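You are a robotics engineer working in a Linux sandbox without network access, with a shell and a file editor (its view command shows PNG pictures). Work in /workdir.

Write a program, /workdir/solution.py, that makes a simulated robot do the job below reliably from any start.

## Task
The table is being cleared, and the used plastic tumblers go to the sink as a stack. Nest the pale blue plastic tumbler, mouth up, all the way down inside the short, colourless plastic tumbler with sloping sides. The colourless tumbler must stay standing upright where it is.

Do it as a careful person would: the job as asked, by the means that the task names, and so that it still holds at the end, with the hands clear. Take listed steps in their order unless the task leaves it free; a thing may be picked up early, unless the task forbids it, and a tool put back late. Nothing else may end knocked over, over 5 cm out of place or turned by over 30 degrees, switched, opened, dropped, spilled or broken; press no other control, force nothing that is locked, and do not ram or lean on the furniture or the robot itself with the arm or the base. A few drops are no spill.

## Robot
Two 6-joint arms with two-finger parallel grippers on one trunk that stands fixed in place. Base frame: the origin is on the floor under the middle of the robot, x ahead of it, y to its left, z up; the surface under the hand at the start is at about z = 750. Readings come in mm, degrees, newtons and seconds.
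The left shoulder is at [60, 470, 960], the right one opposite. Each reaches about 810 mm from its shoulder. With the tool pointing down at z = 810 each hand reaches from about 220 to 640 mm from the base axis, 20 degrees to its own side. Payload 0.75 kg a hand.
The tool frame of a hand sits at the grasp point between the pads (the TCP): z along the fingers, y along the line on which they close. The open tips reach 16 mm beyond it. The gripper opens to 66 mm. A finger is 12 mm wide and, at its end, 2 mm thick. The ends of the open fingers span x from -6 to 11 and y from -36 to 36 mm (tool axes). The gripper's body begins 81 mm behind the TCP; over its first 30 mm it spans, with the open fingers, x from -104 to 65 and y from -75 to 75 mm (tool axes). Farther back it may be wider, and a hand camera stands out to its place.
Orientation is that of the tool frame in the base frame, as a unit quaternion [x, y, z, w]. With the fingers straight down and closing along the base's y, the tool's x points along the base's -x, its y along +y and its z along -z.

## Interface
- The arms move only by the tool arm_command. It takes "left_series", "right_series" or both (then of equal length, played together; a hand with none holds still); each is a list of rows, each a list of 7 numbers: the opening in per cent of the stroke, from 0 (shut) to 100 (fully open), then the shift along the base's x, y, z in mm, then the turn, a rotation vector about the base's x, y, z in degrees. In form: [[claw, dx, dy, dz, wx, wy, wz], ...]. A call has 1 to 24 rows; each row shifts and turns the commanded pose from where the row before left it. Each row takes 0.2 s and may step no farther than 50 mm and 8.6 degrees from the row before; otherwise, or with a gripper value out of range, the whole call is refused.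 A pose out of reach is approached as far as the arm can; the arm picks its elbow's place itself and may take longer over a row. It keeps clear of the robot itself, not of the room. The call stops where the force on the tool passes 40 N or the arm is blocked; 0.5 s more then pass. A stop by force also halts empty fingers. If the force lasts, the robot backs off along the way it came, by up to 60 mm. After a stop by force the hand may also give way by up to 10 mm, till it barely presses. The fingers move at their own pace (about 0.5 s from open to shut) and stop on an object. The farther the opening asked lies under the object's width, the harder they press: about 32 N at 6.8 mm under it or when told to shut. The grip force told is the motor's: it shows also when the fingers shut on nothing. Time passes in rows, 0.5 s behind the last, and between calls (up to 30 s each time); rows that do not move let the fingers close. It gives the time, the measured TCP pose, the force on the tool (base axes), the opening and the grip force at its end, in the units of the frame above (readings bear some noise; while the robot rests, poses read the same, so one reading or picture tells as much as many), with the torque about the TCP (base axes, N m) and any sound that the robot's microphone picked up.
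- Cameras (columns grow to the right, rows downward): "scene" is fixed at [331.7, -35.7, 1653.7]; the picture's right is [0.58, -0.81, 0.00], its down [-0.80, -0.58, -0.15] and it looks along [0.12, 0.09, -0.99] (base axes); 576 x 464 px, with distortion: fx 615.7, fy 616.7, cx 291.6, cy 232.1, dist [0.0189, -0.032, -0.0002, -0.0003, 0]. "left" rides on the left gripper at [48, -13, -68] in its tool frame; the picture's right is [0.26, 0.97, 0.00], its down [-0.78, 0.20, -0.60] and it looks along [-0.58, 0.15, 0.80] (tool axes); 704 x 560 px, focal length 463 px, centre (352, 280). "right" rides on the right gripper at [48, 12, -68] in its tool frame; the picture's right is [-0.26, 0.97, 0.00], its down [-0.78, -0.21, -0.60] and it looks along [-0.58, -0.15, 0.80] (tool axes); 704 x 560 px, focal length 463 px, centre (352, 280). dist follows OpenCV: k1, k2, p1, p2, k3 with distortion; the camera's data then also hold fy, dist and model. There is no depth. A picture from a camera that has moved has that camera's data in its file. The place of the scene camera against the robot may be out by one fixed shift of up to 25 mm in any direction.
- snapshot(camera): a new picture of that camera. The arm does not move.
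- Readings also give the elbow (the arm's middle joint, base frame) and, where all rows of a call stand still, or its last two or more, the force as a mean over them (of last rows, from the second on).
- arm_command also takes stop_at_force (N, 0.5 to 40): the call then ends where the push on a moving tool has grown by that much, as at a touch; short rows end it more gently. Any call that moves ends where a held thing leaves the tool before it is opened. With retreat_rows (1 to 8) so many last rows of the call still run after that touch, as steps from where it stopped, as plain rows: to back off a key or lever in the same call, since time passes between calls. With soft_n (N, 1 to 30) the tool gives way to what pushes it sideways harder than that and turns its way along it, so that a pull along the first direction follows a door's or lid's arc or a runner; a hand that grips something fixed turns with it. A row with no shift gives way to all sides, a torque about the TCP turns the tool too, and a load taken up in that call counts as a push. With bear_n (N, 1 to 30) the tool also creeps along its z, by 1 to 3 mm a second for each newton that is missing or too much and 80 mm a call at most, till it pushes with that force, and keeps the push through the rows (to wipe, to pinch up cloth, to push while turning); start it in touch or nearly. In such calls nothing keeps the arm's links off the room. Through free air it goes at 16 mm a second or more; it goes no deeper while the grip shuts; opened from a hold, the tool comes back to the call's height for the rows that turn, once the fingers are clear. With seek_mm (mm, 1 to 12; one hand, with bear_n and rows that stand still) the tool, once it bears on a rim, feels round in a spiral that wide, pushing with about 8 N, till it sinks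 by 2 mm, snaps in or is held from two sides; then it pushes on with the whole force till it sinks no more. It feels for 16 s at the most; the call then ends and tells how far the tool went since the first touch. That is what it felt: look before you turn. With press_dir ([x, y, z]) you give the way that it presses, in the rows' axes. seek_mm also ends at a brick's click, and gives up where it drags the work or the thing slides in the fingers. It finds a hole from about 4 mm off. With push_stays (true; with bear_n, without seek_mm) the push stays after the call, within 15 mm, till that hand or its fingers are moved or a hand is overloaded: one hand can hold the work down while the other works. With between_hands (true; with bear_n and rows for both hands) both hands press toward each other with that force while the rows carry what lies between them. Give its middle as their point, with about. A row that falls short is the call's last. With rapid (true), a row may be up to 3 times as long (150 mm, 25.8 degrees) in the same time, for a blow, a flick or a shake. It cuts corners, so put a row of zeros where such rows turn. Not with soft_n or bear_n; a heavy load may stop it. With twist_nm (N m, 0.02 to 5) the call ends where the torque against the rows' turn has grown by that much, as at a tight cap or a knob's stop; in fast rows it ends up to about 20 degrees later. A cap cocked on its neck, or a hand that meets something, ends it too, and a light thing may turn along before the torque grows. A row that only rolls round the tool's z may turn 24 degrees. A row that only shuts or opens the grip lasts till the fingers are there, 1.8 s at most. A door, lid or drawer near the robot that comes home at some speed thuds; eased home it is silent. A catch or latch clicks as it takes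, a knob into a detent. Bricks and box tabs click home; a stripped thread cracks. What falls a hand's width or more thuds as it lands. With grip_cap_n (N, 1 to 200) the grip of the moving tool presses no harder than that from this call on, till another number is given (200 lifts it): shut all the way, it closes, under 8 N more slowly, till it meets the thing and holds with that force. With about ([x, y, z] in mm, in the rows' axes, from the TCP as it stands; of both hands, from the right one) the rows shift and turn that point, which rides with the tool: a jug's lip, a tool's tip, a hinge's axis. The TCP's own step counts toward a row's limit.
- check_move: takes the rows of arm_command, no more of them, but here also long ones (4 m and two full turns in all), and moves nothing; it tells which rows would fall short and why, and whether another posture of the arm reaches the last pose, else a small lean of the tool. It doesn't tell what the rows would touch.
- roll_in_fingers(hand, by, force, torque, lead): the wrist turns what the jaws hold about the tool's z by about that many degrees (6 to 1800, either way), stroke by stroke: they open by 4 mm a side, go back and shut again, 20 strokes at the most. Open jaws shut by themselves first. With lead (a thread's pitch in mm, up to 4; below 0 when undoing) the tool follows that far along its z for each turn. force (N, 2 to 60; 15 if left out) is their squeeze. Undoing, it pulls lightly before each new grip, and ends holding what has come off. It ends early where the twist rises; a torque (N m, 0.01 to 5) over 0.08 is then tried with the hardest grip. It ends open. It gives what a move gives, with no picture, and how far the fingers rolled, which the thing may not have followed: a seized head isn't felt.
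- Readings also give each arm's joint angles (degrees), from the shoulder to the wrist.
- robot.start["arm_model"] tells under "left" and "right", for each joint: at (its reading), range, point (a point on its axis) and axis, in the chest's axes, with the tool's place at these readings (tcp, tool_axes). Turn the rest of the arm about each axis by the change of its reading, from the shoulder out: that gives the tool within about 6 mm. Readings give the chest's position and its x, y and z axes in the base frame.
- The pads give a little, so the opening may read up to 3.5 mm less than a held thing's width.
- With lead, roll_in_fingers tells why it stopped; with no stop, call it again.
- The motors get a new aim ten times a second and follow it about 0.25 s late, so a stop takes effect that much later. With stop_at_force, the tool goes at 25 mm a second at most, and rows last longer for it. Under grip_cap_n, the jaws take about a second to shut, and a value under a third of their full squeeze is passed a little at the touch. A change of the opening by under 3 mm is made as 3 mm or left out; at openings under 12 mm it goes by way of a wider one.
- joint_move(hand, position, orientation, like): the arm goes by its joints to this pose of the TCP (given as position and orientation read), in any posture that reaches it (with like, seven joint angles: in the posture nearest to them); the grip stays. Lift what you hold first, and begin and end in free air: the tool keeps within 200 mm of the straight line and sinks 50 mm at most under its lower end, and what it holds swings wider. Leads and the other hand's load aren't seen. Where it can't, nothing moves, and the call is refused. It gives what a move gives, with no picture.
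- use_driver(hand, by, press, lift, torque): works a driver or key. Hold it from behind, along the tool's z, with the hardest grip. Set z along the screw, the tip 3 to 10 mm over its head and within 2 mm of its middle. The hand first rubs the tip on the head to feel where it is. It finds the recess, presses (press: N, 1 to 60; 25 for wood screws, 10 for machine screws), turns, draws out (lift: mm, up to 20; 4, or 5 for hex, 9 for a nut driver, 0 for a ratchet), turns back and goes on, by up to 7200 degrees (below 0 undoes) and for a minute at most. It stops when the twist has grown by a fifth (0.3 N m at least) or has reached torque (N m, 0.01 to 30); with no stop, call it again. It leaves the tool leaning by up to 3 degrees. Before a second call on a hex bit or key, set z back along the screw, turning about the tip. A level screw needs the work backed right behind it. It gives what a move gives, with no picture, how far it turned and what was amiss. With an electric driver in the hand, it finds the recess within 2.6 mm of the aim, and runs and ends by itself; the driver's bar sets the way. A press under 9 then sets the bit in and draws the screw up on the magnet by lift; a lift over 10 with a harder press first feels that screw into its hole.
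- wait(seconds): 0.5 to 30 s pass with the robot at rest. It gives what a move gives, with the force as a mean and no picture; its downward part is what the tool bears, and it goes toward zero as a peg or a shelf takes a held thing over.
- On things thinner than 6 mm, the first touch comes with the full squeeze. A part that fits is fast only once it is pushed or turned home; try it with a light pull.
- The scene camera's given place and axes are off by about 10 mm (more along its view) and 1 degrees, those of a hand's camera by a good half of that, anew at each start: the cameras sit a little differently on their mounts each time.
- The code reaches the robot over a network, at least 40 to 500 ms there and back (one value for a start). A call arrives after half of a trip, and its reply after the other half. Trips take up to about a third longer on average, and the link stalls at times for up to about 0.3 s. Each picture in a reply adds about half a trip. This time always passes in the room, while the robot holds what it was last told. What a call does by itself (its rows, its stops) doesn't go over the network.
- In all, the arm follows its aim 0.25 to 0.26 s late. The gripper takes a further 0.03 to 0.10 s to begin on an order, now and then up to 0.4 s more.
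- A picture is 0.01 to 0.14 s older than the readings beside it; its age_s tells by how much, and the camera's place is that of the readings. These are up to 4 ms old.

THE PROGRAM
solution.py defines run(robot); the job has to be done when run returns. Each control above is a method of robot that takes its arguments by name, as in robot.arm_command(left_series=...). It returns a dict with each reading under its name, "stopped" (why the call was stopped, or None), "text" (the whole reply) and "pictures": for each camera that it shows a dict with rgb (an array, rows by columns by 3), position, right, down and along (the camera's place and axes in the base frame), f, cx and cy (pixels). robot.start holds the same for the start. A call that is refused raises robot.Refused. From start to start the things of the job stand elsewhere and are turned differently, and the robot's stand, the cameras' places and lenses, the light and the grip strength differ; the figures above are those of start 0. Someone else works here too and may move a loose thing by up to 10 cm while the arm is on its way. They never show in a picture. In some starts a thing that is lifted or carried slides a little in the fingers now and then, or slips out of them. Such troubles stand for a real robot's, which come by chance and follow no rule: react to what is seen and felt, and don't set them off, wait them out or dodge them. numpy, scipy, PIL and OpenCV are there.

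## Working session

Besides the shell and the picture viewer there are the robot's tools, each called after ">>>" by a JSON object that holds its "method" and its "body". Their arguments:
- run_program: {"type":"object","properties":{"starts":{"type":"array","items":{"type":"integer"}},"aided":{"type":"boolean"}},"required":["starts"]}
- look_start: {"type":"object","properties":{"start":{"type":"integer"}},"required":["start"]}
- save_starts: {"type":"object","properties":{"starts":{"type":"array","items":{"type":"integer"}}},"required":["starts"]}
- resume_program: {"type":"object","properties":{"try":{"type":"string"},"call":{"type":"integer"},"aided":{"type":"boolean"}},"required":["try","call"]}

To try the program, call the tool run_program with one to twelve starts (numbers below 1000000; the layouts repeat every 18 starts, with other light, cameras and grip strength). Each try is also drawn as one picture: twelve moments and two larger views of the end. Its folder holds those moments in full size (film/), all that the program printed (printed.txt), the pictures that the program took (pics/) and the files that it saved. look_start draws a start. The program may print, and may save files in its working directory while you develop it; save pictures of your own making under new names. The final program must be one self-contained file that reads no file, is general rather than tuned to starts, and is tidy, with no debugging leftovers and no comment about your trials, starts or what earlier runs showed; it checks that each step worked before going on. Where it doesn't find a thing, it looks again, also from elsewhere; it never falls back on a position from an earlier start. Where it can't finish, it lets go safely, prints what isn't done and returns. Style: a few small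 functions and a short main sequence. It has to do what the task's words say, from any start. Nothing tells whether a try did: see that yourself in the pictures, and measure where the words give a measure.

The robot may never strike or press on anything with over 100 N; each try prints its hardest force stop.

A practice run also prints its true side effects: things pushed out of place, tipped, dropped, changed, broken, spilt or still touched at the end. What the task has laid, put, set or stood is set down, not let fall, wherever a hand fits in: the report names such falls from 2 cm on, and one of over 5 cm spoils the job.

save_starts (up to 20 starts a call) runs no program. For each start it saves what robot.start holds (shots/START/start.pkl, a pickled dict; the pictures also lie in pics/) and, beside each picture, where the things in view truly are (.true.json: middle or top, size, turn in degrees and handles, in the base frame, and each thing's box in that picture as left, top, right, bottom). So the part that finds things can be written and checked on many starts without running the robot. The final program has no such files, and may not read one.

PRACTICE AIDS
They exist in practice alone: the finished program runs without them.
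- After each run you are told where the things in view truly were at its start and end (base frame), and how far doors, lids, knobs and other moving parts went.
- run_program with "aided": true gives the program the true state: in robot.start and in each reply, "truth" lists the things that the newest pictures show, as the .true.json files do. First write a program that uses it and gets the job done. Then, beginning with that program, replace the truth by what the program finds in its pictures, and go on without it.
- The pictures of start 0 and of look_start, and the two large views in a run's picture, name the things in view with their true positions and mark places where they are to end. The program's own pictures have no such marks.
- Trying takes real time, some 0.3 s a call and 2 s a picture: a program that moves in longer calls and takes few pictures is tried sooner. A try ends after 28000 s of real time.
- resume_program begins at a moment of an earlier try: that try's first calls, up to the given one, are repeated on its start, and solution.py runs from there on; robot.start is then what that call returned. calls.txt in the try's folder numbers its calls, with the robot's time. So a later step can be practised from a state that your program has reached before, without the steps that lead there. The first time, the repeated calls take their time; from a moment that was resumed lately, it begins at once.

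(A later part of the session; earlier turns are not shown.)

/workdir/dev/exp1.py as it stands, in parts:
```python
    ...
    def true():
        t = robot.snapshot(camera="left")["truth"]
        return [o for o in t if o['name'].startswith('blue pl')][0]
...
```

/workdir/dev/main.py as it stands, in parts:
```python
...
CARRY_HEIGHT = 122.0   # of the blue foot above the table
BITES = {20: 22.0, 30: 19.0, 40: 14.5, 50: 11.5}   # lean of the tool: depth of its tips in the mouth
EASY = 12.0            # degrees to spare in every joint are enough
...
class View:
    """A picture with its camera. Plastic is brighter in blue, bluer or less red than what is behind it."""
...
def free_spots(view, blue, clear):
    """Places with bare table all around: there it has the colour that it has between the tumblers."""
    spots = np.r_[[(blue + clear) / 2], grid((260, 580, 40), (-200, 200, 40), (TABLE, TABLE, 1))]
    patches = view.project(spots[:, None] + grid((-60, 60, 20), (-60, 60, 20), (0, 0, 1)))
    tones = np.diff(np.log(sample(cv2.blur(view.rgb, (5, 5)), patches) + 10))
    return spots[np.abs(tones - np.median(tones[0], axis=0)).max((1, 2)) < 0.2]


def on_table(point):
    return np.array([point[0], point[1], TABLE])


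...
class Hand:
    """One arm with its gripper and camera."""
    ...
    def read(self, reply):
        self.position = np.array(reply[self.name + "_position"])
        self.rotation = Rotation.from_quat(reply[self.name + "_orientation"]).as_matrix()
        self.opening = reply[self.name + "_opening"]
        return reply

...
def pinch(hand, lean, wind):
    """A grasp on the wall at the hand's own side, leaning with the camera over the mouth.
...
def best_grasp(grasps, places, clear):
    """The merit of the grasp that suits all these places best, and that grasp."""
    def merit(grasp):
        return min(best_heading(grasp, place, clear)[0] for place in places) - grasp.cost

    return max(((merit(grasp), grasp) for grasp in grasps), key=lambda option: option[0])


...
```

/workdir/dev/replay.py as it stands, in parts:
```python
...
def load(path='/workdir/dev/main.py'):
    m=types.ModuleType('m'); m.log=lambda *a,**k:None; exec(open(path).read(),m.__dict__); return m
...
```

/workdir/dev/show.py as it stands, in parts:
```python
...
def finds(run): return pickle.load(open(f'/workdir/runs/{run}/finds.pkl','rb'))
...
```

```bash
cd /workdir && sed -n 330,760p dev/main.py
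```

```text
                raise Trouble(f"the {self.name} hand was stopped: {reply['stopped']}")

    def shift(self, way, turn=np.eye(3), pace=30.0):
        """Shift and turn the tool, by at most pace in a row."""
        turn = Rotation.from_matrix(turn).as_rotvec(degrees=True)
        count = int(max(np.linalg.norm(way) / pace, np.linalg.norm(turn) / 7)) + 1
        self.play([[self.claw, *(np.r_[way, turn] / count).tolist()]] * count)

    def move(self, position, rotation, within=None, pace=30.0):
        """Go straight to a pose; with within, make up for the soft joints till that near."""
        for _ in range(3):
            self.shift(position - self.position, rotation @ self.rotation.T, pace)
            if within is None or np.linalg.norm(position - self.position) < within:
                return

    def swing(self, position, rotation):
        """Go to a pose by the joints, through free air."""
        reply = self.read(self.robot.joint_move(
            hand=self.name, position=position.tolist(),
            orientation=Rotation.from_matrix(rotation).as_quat().tolist(),
            like=self.joints(position, rotation)[0].tolist()))
        if reply["stopped"]:
            raise Trouble(f"the {self.name} hand was stopped: {reply['stopped']}")

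    def grip(self, opening):
        self.claw = 100.0 * opening / 66
        self.play([[self.claw, 0, 0, 0, 0, 0, 0]] * 3)

    def holds(self):
        return self.claw == 0 and self.opening > 1.5

    def joints(self, position, rotation):
        """Joint angles for one pose or many, and the length that the arm has to spare there."""
        upper, fore = 305.9, 300.0
        x, y, z = (position - 199.7 * rotation[..., 2] - self.shoulder).T
        spare = upper + fore - np.sqrt(x ** 2 + y ** 2 + z ** 2)
        span, waist = np.clip(upper + fore - spare, 50, upper + fore - 0.1), np.arctan2(y, x)
        lift = np.arctan2(np.hypot(x, y), z) - np.arccos((upper ** 2 + span ** 2 - fore ** 2) / (2 * upper * span))
        bend = np.arccos((span ** 2 - upper ** 2 - fore ** 2) / (2 * upper * fore))
        forearm = Rotation.from_euler("ZY", np.stack([waist, lift + bend], -1))
        roll, pitch, spin = (forearm.inv() * Rotation.from_matrix(rotation)).as_euler("ZYZ").T
        angles = np.degrees(np.stack([waist, lift, 0 * lift, bend, roll, pitch, spin], -1))
        angles[..., [0, 4, 6]] *= -self.side
        return angles + (0, -11.2, 0, 11.2, 0, 0, 0), spare

    def ease(self, position, rotation, wind=None):
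        """Roughly the degrees left to a joint limit or singular posture; wind is the last joint's sign."""
        angles, spare = self.joints(position, rotation)
        _, lift, _, bend, roll, pitch, spin = angles.T
        return np.min([(spare - 8) / 2.5, 66 - lift, lift + 60, 165 - bend, 120 - abs(roll), pitch - 10,
                       120 - pitch, 170 - abs(spin), wind * spin if wind else 90 + 0 * spin], axis=0)

    def aimed(self, eye, target):
        """The pose that puts the camera at eye, looking at target, with the hand above it."""
        along = unit(target - eye)
        right = unit(np.cross(UP, along))
        mount = np.array([[0.256, 0.967, 0], [-0.775, 0.205, -0.597], [-0.577, 0.153, 0.802]])
        mount *= np.outer([self.side, 1, 1], [1, self.side, 1])
        axes = np.column_stack([right, np.cross(along, right), along])
        rotation = Rotation.from_matrix(axes @ mount).as_matrix()
        return eye - rotation @ (47.7, -12.7 * self.side, -68.2), rotation

    def park(self):
        """Up and out to its own side, fingers down and open."""
        if self.position[2] < 980:
            self.shift((1000 - self.position[2]) * UP, pace=20)
        if self.claw < 100:
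            self.grip(66)
        place = np.array([320.0, 380.0 * self.side, 1090.0])
        if np.linalg.norm(place - self.position) > 50:
            self.swing(place, np.diag([-1.0, 1.0, -1.0]))


# ---------------------------------------------------------------- planning

# How a hand holds the blue tumbler: its foot and axis in the tool frame, the sign of the last joint,
# what speaks against this grasp, and how far this arm's reckoning is from the scene camera's.
Grasp = namedtuple("Grasp", "hand foot axis wind cost bias", defaults=(np.zeros(3),))


def pinch(hand, lean, wind):
    """A grasp on the wall at the hand's own side, leaning with the camera over the mouth.

    The more the fingers lean, the less deep they go: on a long arc of wall the tumbler would turn.
    """
    bite, flare = BITES[lean], np.radians(3.5)
    sin, cos = np.sin(np.radians(lean)), np.cos(np.radians(lean))
    up, ahead, outward = np.array([sin, 0, -cos]), np.array([cos, 0, sin]), np.array([0, -hand.side, 0])
    back, front = bite * np.tan(np.radians(lean + 8.5)), 10.4 * cos
    rim = FINGER[1] * (1, 0, 1) + bite * up + (front - back) / 2 * ahead
    axis = np.cos(flare) * up - np.sin(flare) * outward
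    foot = rim - 32.5 * hand.side * np.cross(axis, ahead) - BLUE.height * axis
    return Grasp(hand, foot, axis, wind, ((lean - 20) / 11) ** 2 + (wind > 0))


def held_pose(grasp, foot, heading):
    """The tool's pose when the grasped tumbler is upright at foot, the fingers along heading."""
    ahead = unit(np.cross((0, -1, 0), grasp.axis))
    in_tool = np.array([ahead, np.cross(grasp.axis, ahead), grasp.axis])
    rotation = Rotation.from_rotvec(np.multiply.outer(heading, UP), degrees=True).as_matrix() @ in_tool
    return foot - rotation @ grasp.foot, rotation


def best_heading(grasp, foot, clear):
    """The ease and heading that suit best from foot up to the carrying height, sparing the other tumbler."""
    hand, swerves = grasp.hand, np.arange(-100, 101, 10)
    headings = np.degrees(np.arctan2(*(foot - hand.shoulder)[1::-1])) + swerves
    positions, rotations = held_pose(grasp, foot, headings)
    ease = np.min([hand.ease(positions + rise * UP, rotations, grasp.wind)
                   for rise in (0, TABLE + CARRY_HEIGHT - foot[2])], axis=0)
    x, y, z = (positions[..., None] + rotations @ GRIPPER.T - clear[:, None]).swapaxes(0, 1)
    ease = np.minimum(ease, np.maximum(np.hypot(x, y) - 35, z - CLEAR.height).min(1) - 8)
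    return max(zip(np.minimum(ease, EASY) - abs(swerves - 30 * hand.side) / 100, headings))


def best_grasp(grasps, places, clear):
    """The merit of the grasp that suits all these places best, and that grasp."""
    def merit(grasp):
        return min(best_heading(grasp, place, clear)[0] for place in places) - grasp.cost

    return max(((merit(grasp), grasp) for grasp in grasps), key=lambda option: option[0])


def pinches(hands):
    return [pinch(*choice) for choice in product(hands, BITES, (-1, 1))]


def plan(hands, blue, clear, spots):
    """A grasp and where to carry: to the seat, or to a spot from which another grasp goes on."""
    held = [hand.grasp for hand in hands if hand.holds()]
    grasps, first = (held, []) if held else (pinches(hands), [blue])
    seat = clear + SEAT * UP
    merit, grasp = best_grasp(grasps, first + [seat], clear)
    options = [(merit + 6, grasp, seat)]
    if merit < 4:
        for spot in spots[np.linalg.norm(spots - clear, axis=1) > 130]:
            merit, grasp = best_grasp(grasps, first + [spot], clear)
            options.append((min(merit, best_grasp(pinches(hands), [spot, seat], clear)[0]), grasp, spot))
    log("plan", blue, clear, np.array([o[0] for o in options]))
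    return max(options, key=lambda option: option[0])[1:]


def watch(watcher, clear, heading):
    """Bring the free hand's camera beside the other hand's heading, from a new side if it can."""
    options = []
    for bearing in range(0, 360, 10):
        way = np.array([np.cos(np.radians(bearing)), np.sin(np.radians(bearing)), 0])
        eye = clear + 235 * way + 305 * UP
        pose = watcher.aimed(eye, clear + 120 * UP)
        apart = (watcher.side * (bearing - heading)) % 360
        ease = min(watcher.ease(*pose), (eye[0] - 200) / 4, apart, (125 - apart) / 2, EASY)
        tried = sum(abs(bearing - old) < 25 for old in watcher.bearings)
        options.append((ease + 3 * way[1] * watcher.side - 4 * tried, bearing, pose))
    _, bearing, pose = max(options)
    watcher.bearings.append(bearing)
    watcher.swing(*pose)


# ---------------------------------------------------------------- steps

def looks(robot, hands):
    """Views of the table: the scene camera's, again with the arms aside, then from each free hand."""
    yield View(robot.snapshot(camera="scene")["pictures"]["scene"])
    for hand in sorted(hands, key=Hand.holds):
        if hand.holds():
            carry_over(hand.grasp, np.array([380.0, 300.0 * hand.side, TABLE]), np.zeros(3))
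        else:
            hand.park()
    yield View(robot.snapshot(camera="scene")["pictures"]["scene"])
    for (x, y), hand in product(((420, 100), (300, -50), (520, -100)), hands):
        if not hand.holds():
            hand.swing(*hand.aimed(np.array([330.0, 280.0 * hand.side, 1170.0]),
                                   np.array([x, y * hand.side, TABLE + 50])))
            view = hand.view()
            hand.park()
            yield view


def survey(robot, hands):
    """The tumblers found standing, by shape, and the view in which the colourless one was found."""
    wanted = {CLEAR} if any(hand.holds() for hand in hands) else {CLEAR, BLUE}
    found = {}
    for view in looks(robot, hands):
        if CLEAR not in found:
            best = view
        found = standing_tumblers(view) | found
        if found.keys() >= wanted:
            break
    return found, best


def take(grasp, blue, clear):
    """Pinch the blue tumbler's wall, steered by the hand's own camera. Gives the fingers' heading."""
    hand = grasp.hand
    heading = best_heading(grasp, blue, clear)[1]
    position, rotation = held_pose(grasp, blue, heading)
    hand.swing(position + (CARRY_HEIGHT + 10) * UP, rotation)
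    hand.calibrate()
    sight, spread = Sight(blue, UP), 55
    for _ in range(10):
        sight = find_near(hand.view(), BLUE, sight.foot, sight.axis, spread)
        if sight is None:
            raise Trouble("the blue tumbler is not where it was seen")
        level = turn_onto(sight.axis, UP)
        foot = hand.position + level @ (sight.foot - hand.position)
        position, rotation = held_pose(grasp, foot, heading)
        height, miss = hand.position[2] - position[2], np.linalg.norm((position - hand.position)[:2])
        log("pick", position - hand.position, sight.axis * 57.3, sight.seen)
        if height < 2.5 and miss < 4:
            break
        hand.claw, spread = 60.0, 25
        if height > 15 and (height > 65 or miss > 6):
            rise = 50 if miss < 15 else 70
        else:
            rise = 0 if height < 15 else 6
        hand.move(position + rise * UP, level.T @ rotation, pace=15)
    else:
        raise Trouble("the fingers did not get to the blue tumbler's wall")
    hand.grip(0)
    log("shut", hand.opening, foot - blue)
    if not hand.holds():
        raise Trouble("the fingers shut on nothing")
    bias = (foot - blue) * (1 if np.linalg.norm(foot - blue) < 45 else UP)
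    hand.grasp = grasp._replace(bias=bias)
    return heading


def carry_over(grasp, goal, clear):
    """Lift the blue tumbler and carry it, upright, to above goal. Gives the heading there."""
    hand, heading = grasp.hand, best_heading(grasp, goal, clear)[1]
    position, rotation = held_pose(grasp, on_table(goal) + grasp.bias + CARRY_HEIGHT * UP, heading)
    if hand.position[2] < position[2] - 12:
        hand.move(np.r_[hand.position[:2], position[2]], hand.rotation, within=12)
        log("lifted", hand.opening)
    hand.move(position, rotation, within=15)
    log("carried", hand.opening)
    if not hand.holds():
        raise Trouble("the blue tumbler slipped out of the fingers")
    return heading


def let_go(hand):
    hand.grip(24)
    hand.shift(90 * UP, pace=15)


def set_down(grasp, spot, clear):
    """Stand the held tumbler on the table at spot."""
    heading = carry_over(grasp, spot, clear)
    for rise in (25, -4):
        grasp.hand.move(*held_pose(grasp, spot + grasp.bias + rise * UP, heading), pace=12 if rise > 0 else 6)
    let_go(grasp.hand)


def find_held(view, grasp):
    """The blue tumbler in the other hand's fingers, where it may have swung round."""
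    hand, sights = grasp.hand, []
    for swing in (0, 15, -15, 30):
        rotation = hand.rotation @ Rotation.from_euler("y", swing, degrees=True).as_matrix()
        sights.append(best_sight(view, BLUE, hand.position + rotation @ grasp.foot, rotation @ grasp.axis, 45))
        if sights[-1].seen > SURE:
            break
    sight = max(sights, key=quality)
    if sight.seen < FOUND:
        raise Trouble("the blue tumbler is not seen in the fingers")
    return sight


def lower_in(grasp, watcher, target):
    """Bring the held tumbler upright over the colourless one and down to its seat.

    The steps keep going downward, which keeps the play of the joints taken up.
    """
    hand, blue, heights = grasp.hand, None, [CARRY_HEIGHT]
    for _ in range(20):
        view = watcher.view()
        sight = blue and find_near(view, BLUE, blue.foot, blue.axis, 20)
        inside = heights[-1] < CLEAR.height - 10
        blue = sight or (blue if inside else find_held(view, grasp))
        if (blue.foot - target.foot) @ target.axis > CLEAR.height + 3:
            target = find_near(view, CLEAR, target.foot, target.axis, 20)
            if target is None:
                raise Trouble("the colourless tumbler is no longer where it was")
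        level = turn_onto(target.axis, UP)
        offset = level @ (blue.foot - target.foot)
        height, miss, tilt = offset[2], np.linalg.norm(offset[:2]), angle(blue.axis, target.axis)
        log("lower", offset, level @ blue.axis * 57.3, blue.seen, target.seen, hand.opening, truth=1)
        heights.append(height)
        if height < SEAT + 1 or (height < SEAT + 10 and heights[-3:][0] - height < 1):
            return target
        gap = height - CLEAR.height
        if gap > 20 or (gap > 0 and (miss > 3.5 or tilt > 2.5)):
            goal = CLEAR.height + (30 if miss > 20 or tilt > 8 or gap < 7 else max(gap / 2.2, 4))
        else:
            goal = max(min(SEAT - 1, height - 3), height - 20)
        turn = turn_onto(level @ blue.axis, UP)
        position, rotation, lever = hand.position, hand.rotation, hand.position - blue.foot
        lever = -rotation @ grasp.foot
        hand.shift(goal * UP - offset + turn @ lever - lever, turn, pace=10)
        if not hand.holds():
            raise Trouble("the blue tumbler slipped out of the fingers")
        turned = hand.rotation @ rotation.T
        blue = Sight(blue.foot + hand.position - position + lever - turned @ lever, turned @ blue.axis)
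    raise Trouble("the blue tumbler did not go down")


def view_stack(watcher, place):
    """The colourless tumbler standing near place, and the blue one in it; None for what is not there."""
    view = watcher.view()
    clear = find_near(view, CLEAR, place, UP, 45)
    if clear is None:
        return None, None
    blue = max((best_sight(view, BLUE, clear.foot + rise * clear.axis, clear.axis, 20) for rise in (SEAT, 60)),
               key=quality)
    log("end", turn_onto(clear.axis, UP) @ (blue.foot - clear.foot), angle(blue.axis, clear.axis), clear.seen, blue.seen, truth=1)
    inside = blue.seen > 0.6 and SEAT - 10 < (blue.foot - clear.foot) @ clear.axis < CLEAR.height
    return clear, blue if inside else None


def seated(clear, blue):
    return blue is not None and np.linalg.norm(blue.foot - clear.foot - SEAT * clear.axis) < 4.5


def nest(hand, watcher, clear, heading):
    """Lower the held tumbler to its seat and let go. Tells whether it is then seen to sit there."""
    watch(watcher, clear + hand.grasp.bias * (1, 1, 0), heading)
    target = find_near(watcher.view(), CLEAR, clear + hand.grasp.bias * (1, 1, 0), UP, 60)
    if target is None:
        raise Trouble("the colourless tumbler is not where it was seen")
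    target = lower_in(hand.grasp, watcher, target)
    let_go(hand)
    return seated(*view_stack(watcher, target.foot))


def settle(hands, place):
    """Look whether the blue tumbler is in the one at place already; if it sticks there, guide it home."""
    grasp = best_grasp(pinches(hands), [place + 60 * UP], place)[1]
    hand, watcher = hands if grasp.hand is hands[0] else hands[::-1]
    hand.park()
    watch(watcher, place, best_heading(grasp, place + 60 * UP, place)[1])
    clear, blue = view_stack(watcher, place)
    if blue is None:
        raise Trouble("a tumbler was not seen standing on the table")
    if seated(clear, blue):
        return True
    watcher.park()
    return nest(hand, watcher, place, take(grasp, place + blue.foot - clear.foot, place))


def attempt(robot, hands):
    """One go at the job from whatever state it is in. Tells whether the job is done."""
    found, view = survey(robot, hands)
    holding = any(hand.holds() for hand in hands)
    if not found or (holding and CLEAR not in found):
        raise Trouble("the colourless tumbler was not seen standing on the table")
    clear = found.get(CLEAR, found.get(BLUE))
    blue = found.get(BLUE, clear)
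    if not holding and np.linalg.norm(blue - clear) < 55:
        return settle(hands, clear)
    grasp, goal = plan(hands, blue, clear, free_spots(view, blue, clear))
    log("grasp", grasp.hand.name, round(angle(grasp.axis, -UP)), grasp.wind, goal)
    hand, watcher = hands if grasp.hand is hands[0] else hands[::-1]
    watcher.park()
    if not holding:
        take(grasp, blue, clear)
    if goal[2] > TABLE:
        return nest(hand, watcher, clear, carry_over(hand.grasp, goal, clear))
    set_down(hand.grasp, goal, clear)
    return False


def run(robot):
    hands = Hand(robot, "left"), Hand(robot, "right")
    for _ in range(4):
        try:
            done = attempt(robot, hands)
        except (Trouble, robot.Refused) as trouble:
            done = False
            print(trouble)
            log("TROUBLE", trouble)
        for hand in hands:
            if not hand.holds():
                hand.park()
        if done:
            print("done")
            return
```

```bash
cd /workdir && cat dev/hook.py dev/build.sh dev/sum.py; ls dev; ls runs | tail -30
```

```text
import pickle, time, traceback
np.set_printoptions(precision=1, suppress=True, linewidth=250)
_last = {}
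def _fmt(a):
    if isinstance(a, np.ndarray):
        return '[' + ' '.join(f'{x:.2f}' if np.abs(a).max() <= 1 else f'{x:.1f}' for x in a.ravel()) + ']'
    if isinstance(a, (float, np.floating)): return f'{a:.1f}' if abs(a) > 1 else f'{a:.2f}'
    if isinstance(a, tuple): return '(' + ' '.join(map(_fmt, a)) + ')'
    return str(a)
def log(*a, truth=0):
    t = ''
    if truth and _last.get('truth'):
        T = {o['name'].split()[0]: o for o in _last['truth'] if 'tumbler' in o['name']}
        if 'blue' in T and 'short' in T:
            b, s = T['blue'], T['short']
            t = f"| T mid {np.array(b['centre']) - np.r_[s['centre'][:2], 802.5]} tilt {b['tilt']} {s['tilt']} s {s['centre'][:2]}"
    _lines.append(' '.join([f"{_last.get('n', 0)}@{_last.get('clock', 0)}", *map(_fmt, a), t]))
_lines = []
class _Proxy:
    def __init__(s, r): s._r = r; s.start = r.start; s.Refused = r.Refused; s.calls = []
    def __getattr__(s, n):
        f = getattr(s._r, n)
        def g(**k):
            try: out = f(**k)
            except Exception as e:
                log('REFUSED', n, e); raise
            s.calls.append((n, k, {a: b for a, b in out.items() if a != 'pictures'}))
            _last.update(clock=out.get('clock'), n=len(s.calls))
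            if out.get('pictures'): _last['truth'] = out.get('truth')
            if out.get('stopped'): log('STOPPED', n, out['stopped'])
            if 'sound' in out['text'] or 'heard' in out['text']: log('SOUND', [l for l in out['text'].split('\n') if 'sound' in l or 'heard' in l])
            return out
        return g
_finds = []
_best_sight = best_sight
def best_sight(view, shape, foot, axis, spread):
    t = time.process_time(); out = _best_sight(view, shape, foot, axis, spread)
    d = {k: v for k, v in view.data.items() if k != 'rgb'}
    _finds.append(dict(n=_last.get('n'), pic=d, png=cv2.imencode('.png', view.data['rgb'])[1], eye=view.eye.copy(), shape=shape.name,
                       foot=foot, axis=axis, spread=spread, out=tuple(out), truth=_last.get('truth'), t=time.process_time() - t,
                       who=[f.name for f in traceback.extract_stack()[-4:-1]]))
    return out
_run = run
def run(robot):
    p = _Proxy(robot)
    try: _run(p)
    except Exception: _lines.append(traceback.format_exc()[-600:]); print(_lines[-1][-200:])
    pickle.dump(p.calls, open('calls.pkl', 'wb'))
    pickle.dump(_finds, open('finds.pkl', 'wb'))
    open('log.txt', 'w').write('\n'.join(_lines) + '\n')
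cd /workdir; cat dev/main.py dev/hook.py > solution.py
import sys,glob,re,pickle,numpy as np
for d in sorted(glob.glob(f'/workdir/runs/{sys.argv[1]}_*'),key=lambda d:int(d.split('start')[1])):
    L=open(d+'/log.txt').read().split('\n'); o=[]
    first=True
    for l in L:
        w=l.split()
        if len(w)<2: continue
        if w[1]=='grasp': o.append(f'{w[2][0]}{w[3]}'); first=True
        elif w[1] in('shut','lifted','carried'): o.append(w[2])
        elif w[1]=='lower' and first:
            n=[float(x) for x in re.findall(r'-?\d+\.?\d*',l.split('lower')[1])]; first=False
            o.append(f'miss{np.hypot(*n[:2]):.0f} h{n[2]:.0f} tilt{np.hypot(*n[3:5]):.0f} seen{n[6]}')
        elif w[1]=='end': o.append('END '+' '.join(w[2:8]))
        elif w[1] in('TROUBLE','STOPPED','REFUSED','SOUND') or 'Error' in l: o.append('<<'+l[:150]+'>>')
    print(d.split('start')[1],' '.join(o))
back.py
build.sh
calib.py
calib2.py
ev.py
exp1.py
exp2.py
exp3.py
exp_base.py
fing.py
hook.py
main.py
main_v1.py
mont.py
null.py
replay.py
sc.py
show.py
sum.py
t1.py
t2.py
t3.py
t4.py
t5.py
t6.py
vision.py
010_start101
010_start102
010_start103
010_start104
010_start105
010_start106
010_start107
010_start108
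010_start109
010_start110
010_start111
011_start100
011_start1112
011_start2113
011_start300122
011_start3114
011_start4115
011_start500121
011_start5116
011_start60117
011_start70118
011_start80119
011_start900120
012_start105
012_start106
012_start110
012_start3114
013_start106
013_start109
013_start3114
```

```bash
cd /workdir && cp dev/main.py dev/main_v2.py && python3 - <<'E'
import re
s=open('dev/main.py').read()
s=s.replace("BITES = {20: 22.0, 30: 19.0, 40: 14.5, 50: 11.5}","BITES = {20: 30.0, 30: 27.0, 40: 23.0}")
s=s.replace("position, rotation, lever = hand.position, hand.rotation, hand.position - blue.foot\n        lever = -rotation @ grasp.foot","position, rotation, lever = hand.position, hand.rotation, -hand.rotation @ grasp.foot")
open('dev/main.py','w').write(s)
E
sh dev/build.sh; cat dev/exp1.py | head -60
```

```text
def run(robot):
    hands = Hand(robot, "left"), Hand(robot, "right")
    hand = hands[0]; hands[1].park()
    def true():
        t = robot.snapshot(camera="left")["truth"]
        return [o for o in t if o['name'].startswith('blue pl')][0]
    T = {o['name'].split()[0]: on_table(o['centre']) for o in robot.start['truth'] if 'tumbler' in o['name']}
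    blue, clear = T['blue'], T['short']; home = blue.copy()
    for lean, bite, pace in ((20, 22, 30), (20, 22, 6), (20, 32, 30), (20, 32, 6), (30, 27, 30), (30, 27, 6)) * 2 + ((40, 23, 6), (40, 23, 30)) * 2:
        BITES[lean] = bite
        g = pinch(hand, lean, -1)
        take(g, blue, clear)
        out = [lean, bite, pace]
        def note():
            o = true(); rel = (np.array(o['centre']) - hand.position) @ hand.rotation
            out.append(f"{hand.opening}/t{o['tilt']}/z{rel[2]:.0f}x{rel[0]:.0f}")
            return o
        note()
        p0 = hand.position.copy()
        hand.shift(45 * UP, pace=pace); note()
        hand.shift(90 * UP, pace=pace); o = note()
        p0[:2] += (home - o['centre'])[:2]
        hand.move(p0 + 25 * UP, hand.rotation, pace=12); note(); hand.move(p0 - 1 * UP, hand.rotation, pace=6)
        log(*out)
        let_go(hand); hand.grip(66)
        blue = on_table(true()['centre'])
```

>>> {"method": "run_program", "body": {"starts": [3114,106,100,0,2,4,8,15,17], "aided": true}}

```text
start 3114: the program ran to its end; ended at 81 s after 60 calls; force stops 0; side effects: none; picture: runs/014_start3114/film.png
truly, at the start (base frame, mm): blue plastic tumbler middle [510.0, 181.0, 803.0], turned -12.0 degrees; short plastic tumbler middle [543.0, -73.0, 793.0], turned 19.0 degrees
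truly, at the end (base frame, mm): blue plastic tumbler middle [543.0, -73.0, 835.0], turned -59.0 degrees; short plastic tumbler middle [543.0, -73.0, 793.0], turned 20.0 degrees; rice crumb middle [600.0, -298.0, 753.0], turned 50.0 degrees
done

start 106: the program ran to its end; ended at 48 s after 37 calls; force stops 0; side effects: none; picture: runs/014_start106/film.png
truly, at the start (base frame, mm): blue plastic tumbler middle [526.0, 88.0, 803.0], turned -168.0 degrees; short plastic tumbler middle [383.0, -37.0, 793.0], turned 78.0 degrees; rice crumb middle [607.0, -182.0, 753.0], turned 120.0 degrees; rice crumb middle [600.0, -248.0, 753.0], turned 50.0 degrees; rice crumb middle [612.0, -226.0, 753.0], turned -90.0 degrees; rice crumb middle [640.0, -202.0, 753.0], turned -20.0 degrees
truly, at the end (base frame, mm): blue plastic tumbler middle [381.0, -38.0, 835.0], turned 178.0 degrees; short plastic tumbler middle [381.0, -39.0, 793.0], turned 78.0 degrees
done

start 100: the program ran to its end; ended at 127 s after 68 calls; force stops 0; side effects: none; picture: runs/014_start100/film.png
truly, at the start (base frame, mm): blue plastic tumbler middle [550.0, 90.0, 803.0], turned -145.0 degrees; short plastic tumbler middle [419.0, -188.0, 793.0], turned -105.0 degrees; rice crumb middle [607.0, -232.0, 753.0], turned 120.0 degrees; rice crumb middle [600.0, -298.0, 753.0], turned 50.0 degrees; rice crumb middle [612.0, -276.0, 753.0], turned -90.0 degrees; rice crumb middle [640.0, -252.0, 753.0], turned -20.0 degrees
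truly, at the end (base frame, mm): blue plastic tumbler middle [419.0, -189.0, 835.0], turned -174.0 degrees; short plastic tumbler middle [419.0, -188.0, 793.0], turned -105.0 degrees; rice crumb middle [600.0, -298.0, 753.0], turned 50.0 degrees
done

start 0: the program ran to its end; ended at 98 s after 63 calls; force stops 0; side effects: none; picture: runs/014_start0/film.png
truly, at the start (base frame, mm): blue plastic tumbler middle [510.0, 181.0, 803.0], turned -12.0 degrees; short plastic tumbler middle [543.0, -73.0, 793.0], turned 19.0 degrees; rice crumb middle [607.0, -232.0, 753.0], turned 120.0 degrees; rice crumb middle [612.0, -276.0, 753.0], turned -90.0 degrees; rice crumb middle [600.0, -298.0, 753.0], turned 50.0 degrees; rice crumb middle [640.0, -252.0, 753.0], turned -20.0 degrees
truly, at the end (base frame, mm): blue plastic tumbler middle [541.0, -73.0, 835.0], turned -37.0 degrees; short plastic tumbler middle [541.0, -73.0, 793.0], turned 18.0 degrees; rice crumb middle [600.0, -298.0, 753.0], turned 50.0 degrees
done

start 2: the program ran to its end; ended at 59 s after 37 calls; force stops 0; side effects: none; picture: runs/014_start2/film.png
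truly, at the start (base frame, mm): blue plastic tumbler middle [393.0, 159.0, 803.0], turned 131.0 degrees; short plastic tumbler middle [558.0, 10.0, 793.0], turned 5.0 degrees; rice crumb middle [607.0, -132.0, 753.0], turned 120.0 degrees
truly, at the end (base frame, mm): blue plastic tumbler middle [555.0, 4.0, 835.0], turned 130.0 degrees; short plastic tumbler middle [555.0, 4.0, 793.0], turned 2.0 degrees
done

start 4: the program ran to its end; ended at 45 s after 38 calls; force stops 0; side effects: none; picture: runs/014_start4/film.png
truly, at the start (base frame, mm): blue plastic tumbler middle [450.0, 86.0, 803.0], turned -68.0 degrees; short plastic tumbler middle [268.0, -171.0, 793.0], turned -80.0 degrees; rice crumb middle [507.0, -232.0, 753.0], turned 120.0 degrees; dish rag middle [619.0, 214.0, 753.0], its own corners [[520.0, 320.0, 754.0], [602.0, 72.0, 754.0], [712.0, 109.0, 755.0], [634.0, 354.0, 753.0]], 99% lying open; rice crumb middle [512.0, -276.0, 753.0], turned -90.0 degrees; rice crumb middle [500.0, -298.0, 753.0], turned 50.0 degrees; rice crumb middle [540.0, -252.0, 753.0], turned -20.0 degrees; rice crumb middle [572.0, -264.0, 753.0], turned -170.0 degrees; flower mug middle [734.0, 64.0, 798.0], turned 73.0 degrees
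truly, at the end (base frame, mm): blue plastic tumbler middle [269.0, -172.0, 835.0], turned -107.0 degrees; short plastic tumbler middle [269.0, -172.0, 793.0], turned -81.0 degrees; rice crumb middle [500.0, -298.0, 753.0], turned 50.0 degrees; rice crumb middle [512.0, -276.0, 753.0], turned -90.0 degrees; rice crumb middle [540.0, -252.0, 753.0], turned -20.0 degrees; rice crumb middle [572.0, -264.0, 753.0], turned -170.0 degrees
done

start 8: the program ran to its end; ended at 66 s after 39 calls; force stops 0; side effects: none; picture: runs/014_start8/film.png
truly, at the start (base frame, mm): blue plastic tumbler middle [383.0, 222.0, 803.0], turned 51.0 degrees; short plastic tumbler middle [354.0, -140.0, 793.0], turned -178.0 degrees; rice crumb middle [607.0, -182.0, 753.0], turned 120.0 degrees; rice crumb middle [612.0, -226.0, 753.0], turned -90.0 degrees; rice crumb middle [600.0, -248.0, 753.0], turned 50.0 degrees; rice crumb middle [640.0, -202.0, 753.0], turned -20.0 degrees; rice crumb middle [672.0, -214.0, 753.0], turned -170.0 degrees
truly, at the end (base frame, mm): blue plastic tumbler middle [355.0, -141.0, 835.0], turned 14.0 degrees; short plastic tumbler middle [355.0, -141.0, 793.0], turned -177.0 degrees; rice crumb middle [600.0, -248.0, 753.0], turned 50.0 degrees
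done

start 15: the program ran to its end; ended at 85 s after 56 calls; force stops 0; side effects: none; picture: runs/014_start15/film.png
truly, at the start (base frame, mm): blue plastic tumbler middle [439.0, 159.0, 803.0], turned 176.0 degrees; short plastic tumbler middle [465.0, -65.0, 793.0], turned -64.0 degrees; rice crumb middle [507.0, -232.0, 753.0], turned 120.0 degrees; rice crumb middle [512.0, -276.0, 753.0], turned -90.0 degrees; rice crumb middle [500.0, -298.0, 753.0], turned 50.0 degrees; rice crumb middle [540.0, -252.0, 753.0], turned -20.0 degrees; rice crumb middle [572.0, -264.0, 753.0], turned -170.0 degrees
truly, at the end (base frame, mm): blue plastic tumbler middle [465.0, -66.0, 835.0], turned 164.0 degrees; short plastic tumbler middle [465.0, -66.0, 793.0], turned -65.0 degrees; rice crumb middle [500.0, -298.0, 753.0], turned 50.0 degrees; rice crumb middle [512.0, -276.0, 753.0], turned -90.0 degrees; rice crumb middle [540.0, -252.0, 753.0], turned -20.0 degrees; rice crumb middle [572.0, -264.0, 753.0], turned -170.0 degrees
the left hand was stopped: stopped in row 5 (left hand): the held thing left the tool; the commanded pose is now the measured one
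done

start 17: the program ran to its end; ended at 53 s after 38 calls; force stops 0; side effects: none; picture: runs/014_start17/film.png
truly, at the start (base frame, mm): blue plastic tumbler middle [447.0, 63.0, 803.0], turned -125.0 degrees; short plastic tumbler middle [396.0, -213.0, 793.0], turned 150.0 degrees; rice crumb middle [550.0, -248.0, 753.0], turned 50.0 degrees; rice crumb middle [562.0, -226.0, 753.0], turned -90.0 degrees; rice crumb middle [557.0, -182.0, 753.0], turned 120.0 degrees; rice crumb middle [590.0, -202.0, 753.0], turned -20.0 degrees; rice crumb middle [622.0, -214.0, 753.0], turned -170.0 degrees
truly, at the end (base frame, mm): blue plastic tumbler middle [395.0, -213.0, 835.0], turned -156.0 degrees; short plastic tumbler middle [395.0, -213.0, 793.0], turned 150.0 degrees; rice crumb middle [550.0, -248.0, 753.0], turned 50.0 degrees; rice crumb middle [557.0, -182.0, 753.0], turned 120.0 degrees
done
```

```bash
cd /workdir && python3 dev/sum.py 014; cat runs/014_start15/log.txt; cat runs/014_start2/log.txt
```

```text
0 l20 5.5 4.5 4.2 r20 4.5 4.5 3.5 miss10 h131 tilt6 seen0.86 END [0.7 -1.2 30.8] 0.08 0.68 0.77
2 l40 8.4 6.5 5.7 miss36 h142 tilt16 seen0.9 END [0.8 1.3 30.6] 1.0 0.84 0.77
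4 l40 8.1 5.9 5.9 miss16 h110 tilt8 seen0.95 END [0.1 1.3 31.3] 0.35 0.91 0.86
8 l40 8.4 7.0 7.0 miss15 h130 tilt6 seen0.93 END [-0.1 1.5 30.9] 0.18 0.84 0.88
15 l40 7.7 <<15@23.7 STOPPED arm_command stopped in row 5 (left hand): the held thing left the tool; the commanded pose is now the measured one >> <<15@23.7 TROUBLE the left hand was stopped: stopped in row 5 (left hand): the held thing left the tool; the commanded pose is now the measured one >> l40 7.7 4.5 4.5 miss31 h144 tilt15 seen0.86 END [0.1 1.2 31.6] 0.14 0.86 0.88
17 r40 9.7 9.2 7.8 miss7 h134 tilt8 seen0.89 END [0.1 -0.8 31.4] 0.10 0.71 0.85
100 l20 4.7 4.7 4.3 r20 5.9 5.6 5.6 miss13 h140 tilt8 seen0.9 END [-29.9 48.5 74.4] 6.9 0.60 0.38 END [0.3 -0.6 31.9] 0.29 0.67 0.82
106 l20 5.8 5.8 5.8 miss4 h140 tilt3 seen0.93 END [0.0 1.2 31.0] 0.44 0.87 0.91
3114 l20 5.9 5.9 5.9 r30 7.0 4.0 4.0 miss31 h140 tilt16 seen0.88 END [0.8 -1.2 31.4] 0.41 0.66 0.78
1@None plan [441.7 139.0 750.0] [469.4 -84.7 750.0] [10.8] 
1@None grasp left 40 -1 [469.4 -84.7 782.0] 
4@None offset left [-1.1 -0.5 -0.4] 91.0 
5@None pick [5.3 28.4 -128.2] [0.9 -4.2 57.1] 0.98 
7@None pick [-0.1 0.7 -69.7] [0.7 -4.3 57.1] 0.83 
9@None pick [0.4 -1.7 -49.8] [0.5 -4.3 57.1] 0.84 
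11@None pick [-0.1 -0.2 -5.0] [-0.1 -4.3 57.1] 0.83 
13@None pick [1.0 -0.2 -0.5] [-0.2 -4.2 57.1] 0.84 
14@21.4 shut 7.7 [6.7 28.2 4.9] 
15@23.7 STOPPED arm_command stopped in row 5 (left hand): the held thing left the tool; the commanded pose is now the measured one 
15@23.7 TROUBLE the left hand was stopped: stopped in row 5 (left hand): the held thing left the tool; the commanded pose is now the measured one 
19@None plan [474.4 179.0 750.0] [469.4 -84.7 750.0] [10.8] 
19@None grasp left 40 -1 [469.4 -84.7 782.0] 
21@None offset left [-1.1 -0.3 -0.6] 93.0 
22@None pick [3.9 26.4 -128.5] [1.4 -4.0 57.1] 0.99 
24@None pick [0.8 2.6 -68.7] [1.2 -4.2 57.1] 0.82 
26@None pick [0.7 -0.6 -49.6] [1.0 -4.2 57.1] 0.85 
28@None pick [0.8 -1.0 -5.8] [0.4 -4.2 57.1] 0.82 
30@None pick [0.12 -0.68 -0.72] [0.3 -4.2 57.1] 0.82 
31@50.1 shut 7.7 [6.3 28.5 4.4] 
33@52.9 lifted 4.5 
34@55.5 carried 4.5 
37@None lower [27.9 -14.6 144.5] [-10.0 11.6 55.2] 0.86 0.99 4.5 | T mid [ 19.   -5.  143.5] tilt 15 0 s [465.0, -65.0]
39@None lower [2.6 1.1 105.5] [-0.5 -0.4 57.3] 0.93 0.97 4.3 | T mid [  2.   -1.  106.5] tilt 1 0 s [465.0, -65.0]
41@None lower [-0.3 -1.5 93.2] [0.1 -0.4 57.3] 0.92 0.91 4.3 | T mid [ 0.  -2.  93.5] tilt 0 0 s [465.0, -65.0]
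43@None lower [-3.3 1.4 63.1] [0.7 -0.8 57.3] 0.84 0.91 4.3 | T mid [-3.   0.  63.5] tilt 1 0 s [465.0, -65.0]
45@None lower [3.0 -3.4 43.1] [-2.0 1.5 57.2] 0.85 0.91 4.0 | T mid [-1.   0.  43.5] tilt 3 1 s [467.0, -68.0]
47@None lower [2.0 -0.2 41.7] [-1.0 0.8 57.3] 0.85 0.91 3.8 | T mid [-1.   1.  42.5] tilt 1 0 s [467.0, -67.0]
49@None lower [0.2 -0.3 32.0] [0.1 0.2 57.3] 0.83 0.91 3.8 | T mid [ 0.   0.  32.5] tilt 0 0 s [465.0, -66.0]
52@None end [0.1 1.2 31.6] 0.14 0.86 0.88 | T mid [ 0.   0.  32.5] tilt 0 0 s [465.0, -66.0]
1@None plan [391.9 164.3 750.0] [557.9 16.0 750.0] [14.6] 
1@None grasp left 40 -1 [557.9 16.0 782.0] 
4@None offset left [-7.7 1.1 11.7] 88.0 
5@None pick [11.4 12.8 -134.9] [3.1 0.9 57.2] 1.00 
7@None pick [4.1 2.3 -68.9] [2.3 0.7 57.2] 0.87 
9@None pick [3.0 0.7 -48.5] [1.8 0.6 57.3] 0.85 
11@None pick [1.7 0.1 -4.8] [0.7 0.5 57.3] 0.85 
13@None pick [1.1 -0.5 1.8] [0.3 0.6 57.3] 0.87 
14@22.4 shut 8.4 [21.4 15.2 2.6] 
16@25.3 lifted 6.5 
17@27.8 carried 5.7 
20@None lower [35.7 -6.5 141.6] [-14.6 7.0 55.0] 0.90 0.98 5.7 | T mid [ 22.    0.  140.5] tilt 17 0 s [558.0, 10.0]
22@None lower [14.3 0.2 109.1] [-3.0 0.4 57.2] 0.94 0.91 5.5 | T mid [ 10.    1.  108.5] tilt 3 0 s [558.0, 10.0]
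24@None lower [-5.2 10.0 83.5] [1.3 -1.8 57.3] 0.92 0.91 5.5 | T mid [-5.   7.  84.5] tilt 2 1 s [558.0, 11.0]
26@None lower [3.1 1.5 83.8] [-0.7 -1.2 57.3] 0.92 0.91 5.5 | T mid [-5.   7.  85.5] tilt 1 0 s [564.0, 3.0]
28@None lower [-4.2 -1.6 49.0] [1.0 -0.1 57.3] 0.86 0.91 5.5 | T mid [-3.   1.  50.5] tilt 1 7 s [557.0, 6.0]
30@None lower [-1.4 -2.5 30.5] [0.4 1.3 57.3] 0.77 0.91 5.2 | T mid [ 0.   1.  32.5] tilt 1 0 s [556.0, 6.0]
33@None end [0.8 1.3 30.6] 1.0 0.84 0.77 | T mid [ 0.   0.  32.5] tilt 1 0 s [555.0, 4.0]
```

View /workdir/runs/014_start15/film.png

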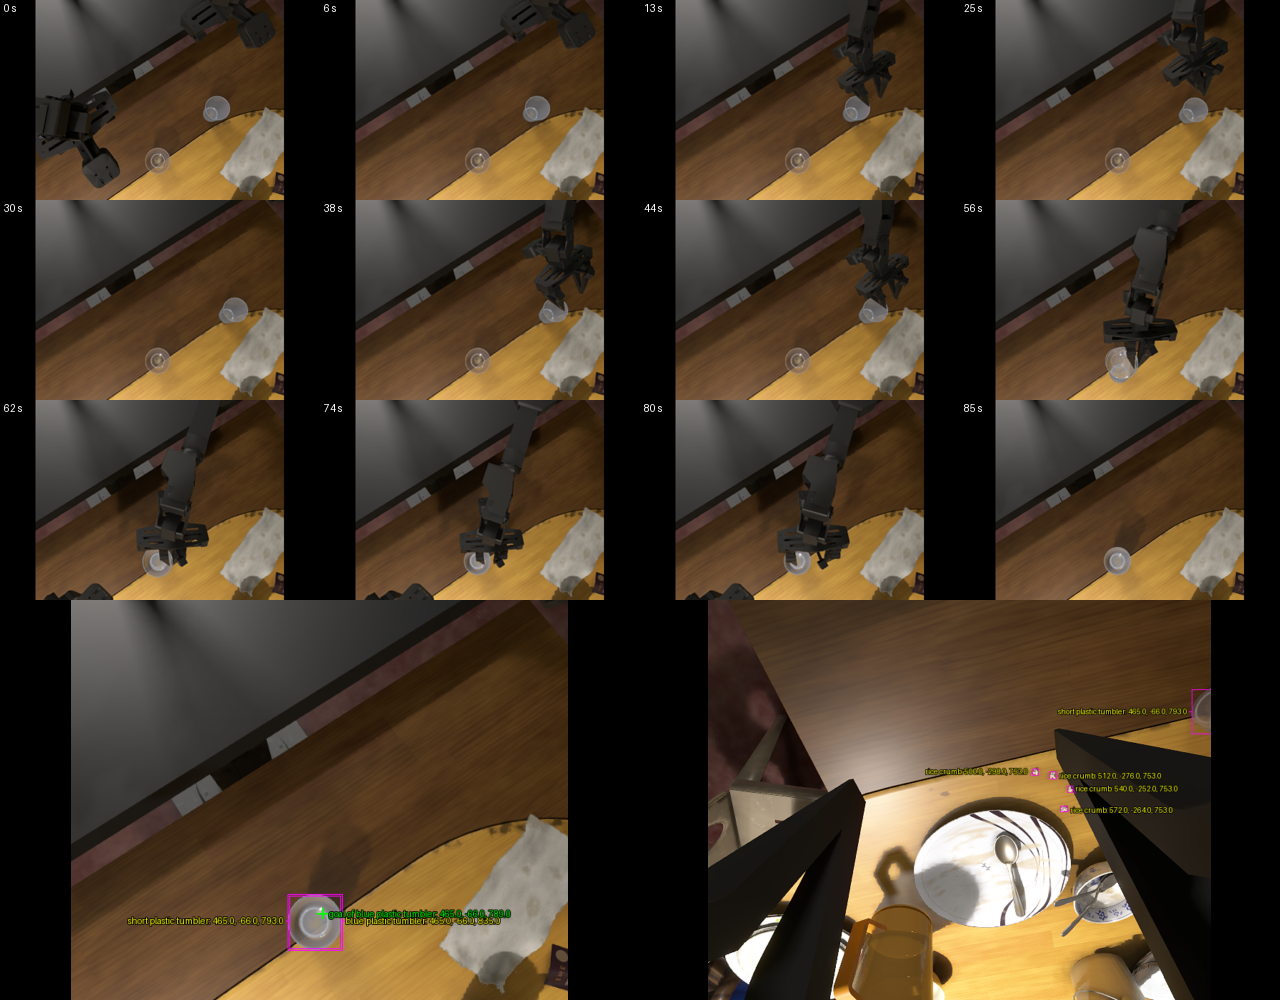

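```bash
cd /workdir && cat runs/014_start100/log.txt; ls shots | head -70 | tr '\n' ' '; ls shots/0 shots/0/pics; cat dev/replay.py; cat dev/show.py
```

```text
1@None plan [530.0 79.5 750.0] [397.2 -199.1 750.0] [-2.1 8.7 8.4 11.7 11.2 11.1 11.7 11.7 11.7 11.2 11.2 8.6 8.6 4.2 -1.8 -9.1 -15.6 -18.3 -18.3 -18.3] 
1@None grasp left 20 -1 [380.0 -40.0 750.0] 
4@None offset left [-4.0 -3.5 4.8] 87.5 
5@None pick [24.4 11.2 -124.7] [-0.2 -4.7 57.1] 0.99 
7@None pick [-0.3 3.1 -72.3] [0.1 -4.8 57.1] 0.88 
9@None pick [-1.3 1.6 -52.5] [0.1 -4.9 57.1] 0.86 
11@None pick [-0.6 -0.5 -6.1] [0.1 -5.0 57.1] 0.77 
13@None pick [-0.9 -1.2 1.5] [0.0 -4.9 57.1] 0.74 
14@26.1 shut 4.7 [20.7 14.7 -1.6] 
16@29.4 lifted 4.7 
17@31.7 carried 4.3 
25@None plan [374.8 -50.8 750.0] [397.4 -199.0 750.0] [17.7] 
25@None grasp right 20 -1 [397.4 -199.0 782.0] 
27@None offset right [1.6 0.8 3.9] 84.1 
28@None pick [25.3 8.9 -123.7] [-1.3 3.0 57.2] 0.96 
30@None pick [3.5 -1.8 -69.4] [-1.2 3.1 57.2] 0.91 
32@None pick [-3.5 -3.7 -55.5] [-1.2 3.1 57.2] 0.88 
34@None pick [-1.8 1.4 -6.3] [-1.2 3.1 57.2] 0.82 
36@None pick [-0.0 2.7 2.0] [-1.2 3.0 57.2] 0.74 
37@72.5 shut 5.9 [22.4 5.2 1.7] 
39@75.5 lifted 5.6 
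40@77.5 carried 5.6 
43@None lower [2.5 12.6 140.0] [-2.2 -7.7 56.7] 0.90 0.78 5.6 | T mid [ -1.    6.  140.5] tilt 8 0 s [419.0, -188.0]
45@None lower [-0.3 -0.3 123.8] [-0.4 -1.4 57.3] 0.91 0.73 5.6 | T mid [ -1.   -2.  124.5] tilt 2 0 s [419.0, -188.0]
47@None lower [2.2 1.3 106.2] [-0.4 0.0 57.3] 0.92 0.68 5.6 | T mid [  1.    1.  106.5] tilt 0 0 s [419.0, -188.0]
49@None lower [-0.8 0.2 94.8] [0.2 0.4 57.3] 0.92 0.70 5.6 | T mid [-1.   1.  95.5] tilt 0 0 s [419.0, -188.0]
51@None lower [-0.5 1.0 75.1] [-0.0 -0.1 57.3] 0.87 0.70 5.6 | T mid [-1.   1.  75.5] tilt 1 0 s [419.0, -188.0]
53@None lower [-0.1 -0.5 54.6] [-0.2 -0.2 57.3] 0.85 0.70 5.6 | T mid [-1.   0.  55.5] tilt 1 0 s [419.0, -188.0]
55@None lower [1.5 -0.6 34.3] [-0.5 -0.4 57.3] 0.74 0.70 5.6 | T mid [ 0.   0.  35.5] tilt 1 0 s [419.0, -188.0]
57@None lower [0.4 -1.1 31.4] [-0.2 -0.2 57.3] 0.73 0.70 5.6 | T mid [ 0.  -1.  32.5] tilt 0 0 s [419.0, -188.0]
60@None end [-29.9 48.5 74.4] 6.9 0.60 0.38 | T mid [ 0.  -1.  32.5] tilt 0 0 s [419.0, -188.0]
67@None end [0.3 -0.6 31.9] 0.29 0.67 0.82 | T mid [ 0.  -1.  32.5] tilt 0 0 s [419.0, -188.0]
0 1 10 11 12 13 14 15 16 17 18 19 2 20 21 22 23 24 25 26 27 28 29 3 30 31 32 33 34 35 36 37 38 39 4 40 41 42 43 44 45 46 47 48 49 5 50 51 52 53 54 55 56 57 6 7 8 9 shots/0:
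pics
start.pkl

shots/0/pics:
000_left.json
000_left.png
000_left.true.json
000_right.json
000_right.png
000_right.true.json
000_scene.json
000_scene.png
000_scene.true.json
"""replay a run offline with the current main.py; yields every find_near call"""
import sys,pickle,json,glob,cv2,numpy as np,types,os
def load(path='/workdir/dev/main.py'):
    m=types.ModuleType('m'); m.log=lambda *a,**k:None; exec(open(path).read(),m.__dict__); return m
def pic(f):
    d=json.load(open(f[:-4]+'.json')); d['rgb']=cv2.imread(f)[:,:,::-1].copy(); return d
def draw(m,im,v,shape,s,col,k=1):
    P,T,K=m.outline(v,shape,s.foot[None],s.axis,96)
    for p in v.project(P[0]): cv2.circle(im,(int((p[0]+.5)*k),int((p[1]+.5)*k)),1,col,-1)
"""show.py RUN idx... : recorded fits (red) and fits of the current main.py (green)"""
import sys; sys.path.insert(0,'/workdir/dev')
from replay import *
np.set_printoptions(precision=2,suppress=True,linewidth=200)
m=load()
def finds(run): return pickle.load(open(f'/workdir/runs/{run}/finds.pkl','rb'))
def view(f):
    v=m.View(dict(f['pic'],rgb=cv2.imdecode(f['png'],1))); v.eye=f['eye'].copy(); return v
def shape(f): return m.BLUE if f['shape']=='blue' else m.CLEAR
def panel(f,size=520,again=True,tag=''):
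    v=view(f); k=2
    im=cv2.resize(v.data['rgb'][:,:,::-1],None,fx=k,fy=k,interpolation=cv2.INTER_CUBIC); im=(255*(im/255.)**.8).astype(np.uint8)
    s=m.Sight(*f['out'][:3]); 
    if again:
        n=m.best_sight(v,shape(f),f['foot'],f['axis'],f['spread']); print(tag,f['n'],f['who'][0:],f['shape'],np.round(s.seen,2),round(n.seen,2),n.foot-s.foot,n.axis*57.3); s=n
    draw(m,im,v,shape(f),s,(0,255,0),k)
    P=v.project(m.outline(v,shape(f),f['foot'][None],f['axis'],48)[0][0])*k
    c=(P.min(0)+P.max(0))/2; h=max((P.max(0)-P.min(0)).max()*.65,150)
    im=cv2.getRectSubPix(im,(int(2*h),int(2*h)),tuple(c)); im=cv2.resize(im,(size,size),interpolation=cv2.INTER_AREA)
    cv2.putText(im,f"{tag} {f['n']} {s.seen:.2f}",(5,18),0,.55,(0,255,255),1); return im
def sheet(ims,cols=3):
    while len(ims)%cols: ims.append(ims[0]*0)
    cv2.imwrite('/workdir/v/a.jpg',np.vstack([np.hstack(ims[i:i+cols]) for i in range(0,len(ims),cols)]),[1,90])
if __name__=='__main__':
    ims=[]
    for a in sys.argv[1:]:
        run,idx=a.split(':'); F=finds(run)
        ims+=[panel(F[int(i)],tag=run) for i in idx.split(',')]
    sheet(ims)
```

```bash
cd /workdir && cat > dev/t7.py <<'E'
import sys; sys.path.insert(0,'/workdir/dev')
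from replay import *
np.set_printoptions(precision=0,suppress=True,linewidth=200)
m=load()
class R: pass
full=dict(m.BITES)
for k in range(18):
    r=R(); r.start=pickle.load(open(f'/workdir/shots/{k}/start.pkl','rb'))
    T=json.load(open(f'/workdir/shots/{k}/pics/000_scene.true.json'))
    T=T if isinstance(T,list) else T.get('things',T)
    P={o['name'].split()[0]:m.on_table(o['centre']) for o in T if 'tumbler' in o['name'] and 'plastic' in o['name']}
    if 'blue' not in P or 'short' not in P: print(k,'missing',list(P)); continue
    hands=m.Hand(r,'left'),m.Hand(r,'right'); b,c=P['blue'],P['short']; seat=c+m.SEAT*m.UP
    spots=m.free_spots(m.View(r.start['pictures']['scene']),b,c); spots=spots[np.linalg.norm(spots-c,axis=1)>130]
    out=[]
    for lean in (20,30,40):
        G=[m.pinch(h,lean,w)._replace(cost=float(w>0)) for h in hands for w in (-1,1)]
        d=m.best_grasp(G,[b,seat],c)
        rel=max(min(m.best_grasp(G,[b,s],c)[0],m.best_grasp(G,[s,seat],c)[0]) for s in spots)
        out.append(f'{lean}: {d[1].hand.name[0]} {d[0]:5.1f} relay {rel:5.1f}')
    print(k,b[:2],c[:2],' | '.join(out))
E
python3 dev/t7.py; python3 - <<'E'
import pickle
F=pickle.load(open('/workdir/runs/014_start100/finds.pkl','rb'))
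for i,f in enumerate(F):
    if f['n']>=57: print(i,f['n'],f['who'],f['shape'],f['out'][0].round(1),round(f['out'][2],2))
E
```

```text
0 [510. 181.] [543. -73.] 20: l -29.8 relay   8.9 | 30: l -18.1 relay  12.0 | 40: l  -6.2 relay  11.9
22 57 ['nest', 'lower_in', 'find_near'] blue [ 422.  -173.4  767.6] 0.73
23 60 ['nest', 'view_stack', 'find_near'] colourless [ 419.6 -173.6  789.2] 0.6
24 60 ['nest', 'view_stack', '<genexpr>'] blue [ 405.5 -155.3  830.7] 0.34
25 60 ['nest', 'view_stack', '<genexpr>'] blue [ 387.3 -131.3  866.3] 0.38
26 67 ['settle', 'view_stack', 'find_near'] colourless [ 421.1 -171.2  735.9] 0.67
27 67 ['settle', 'view_stack', '<genexpr>'] blue [ 420.2 -174.1  767.6] 0.82
28 67 ['settle', 'view_stack', '<genexpr>'] blue [ 420.2 -174.1  767.6] 0.82Traceback (most recent call last):
  File "/workdir/dev/t7.py", line 19, in <module>
    rel=max(min(m.best_grasp(G,[b,s],c)[0],m.best_grasp(G,[s,seat],c)[0]) for s in spots)
ValueError: max() iterable argument is empty
```

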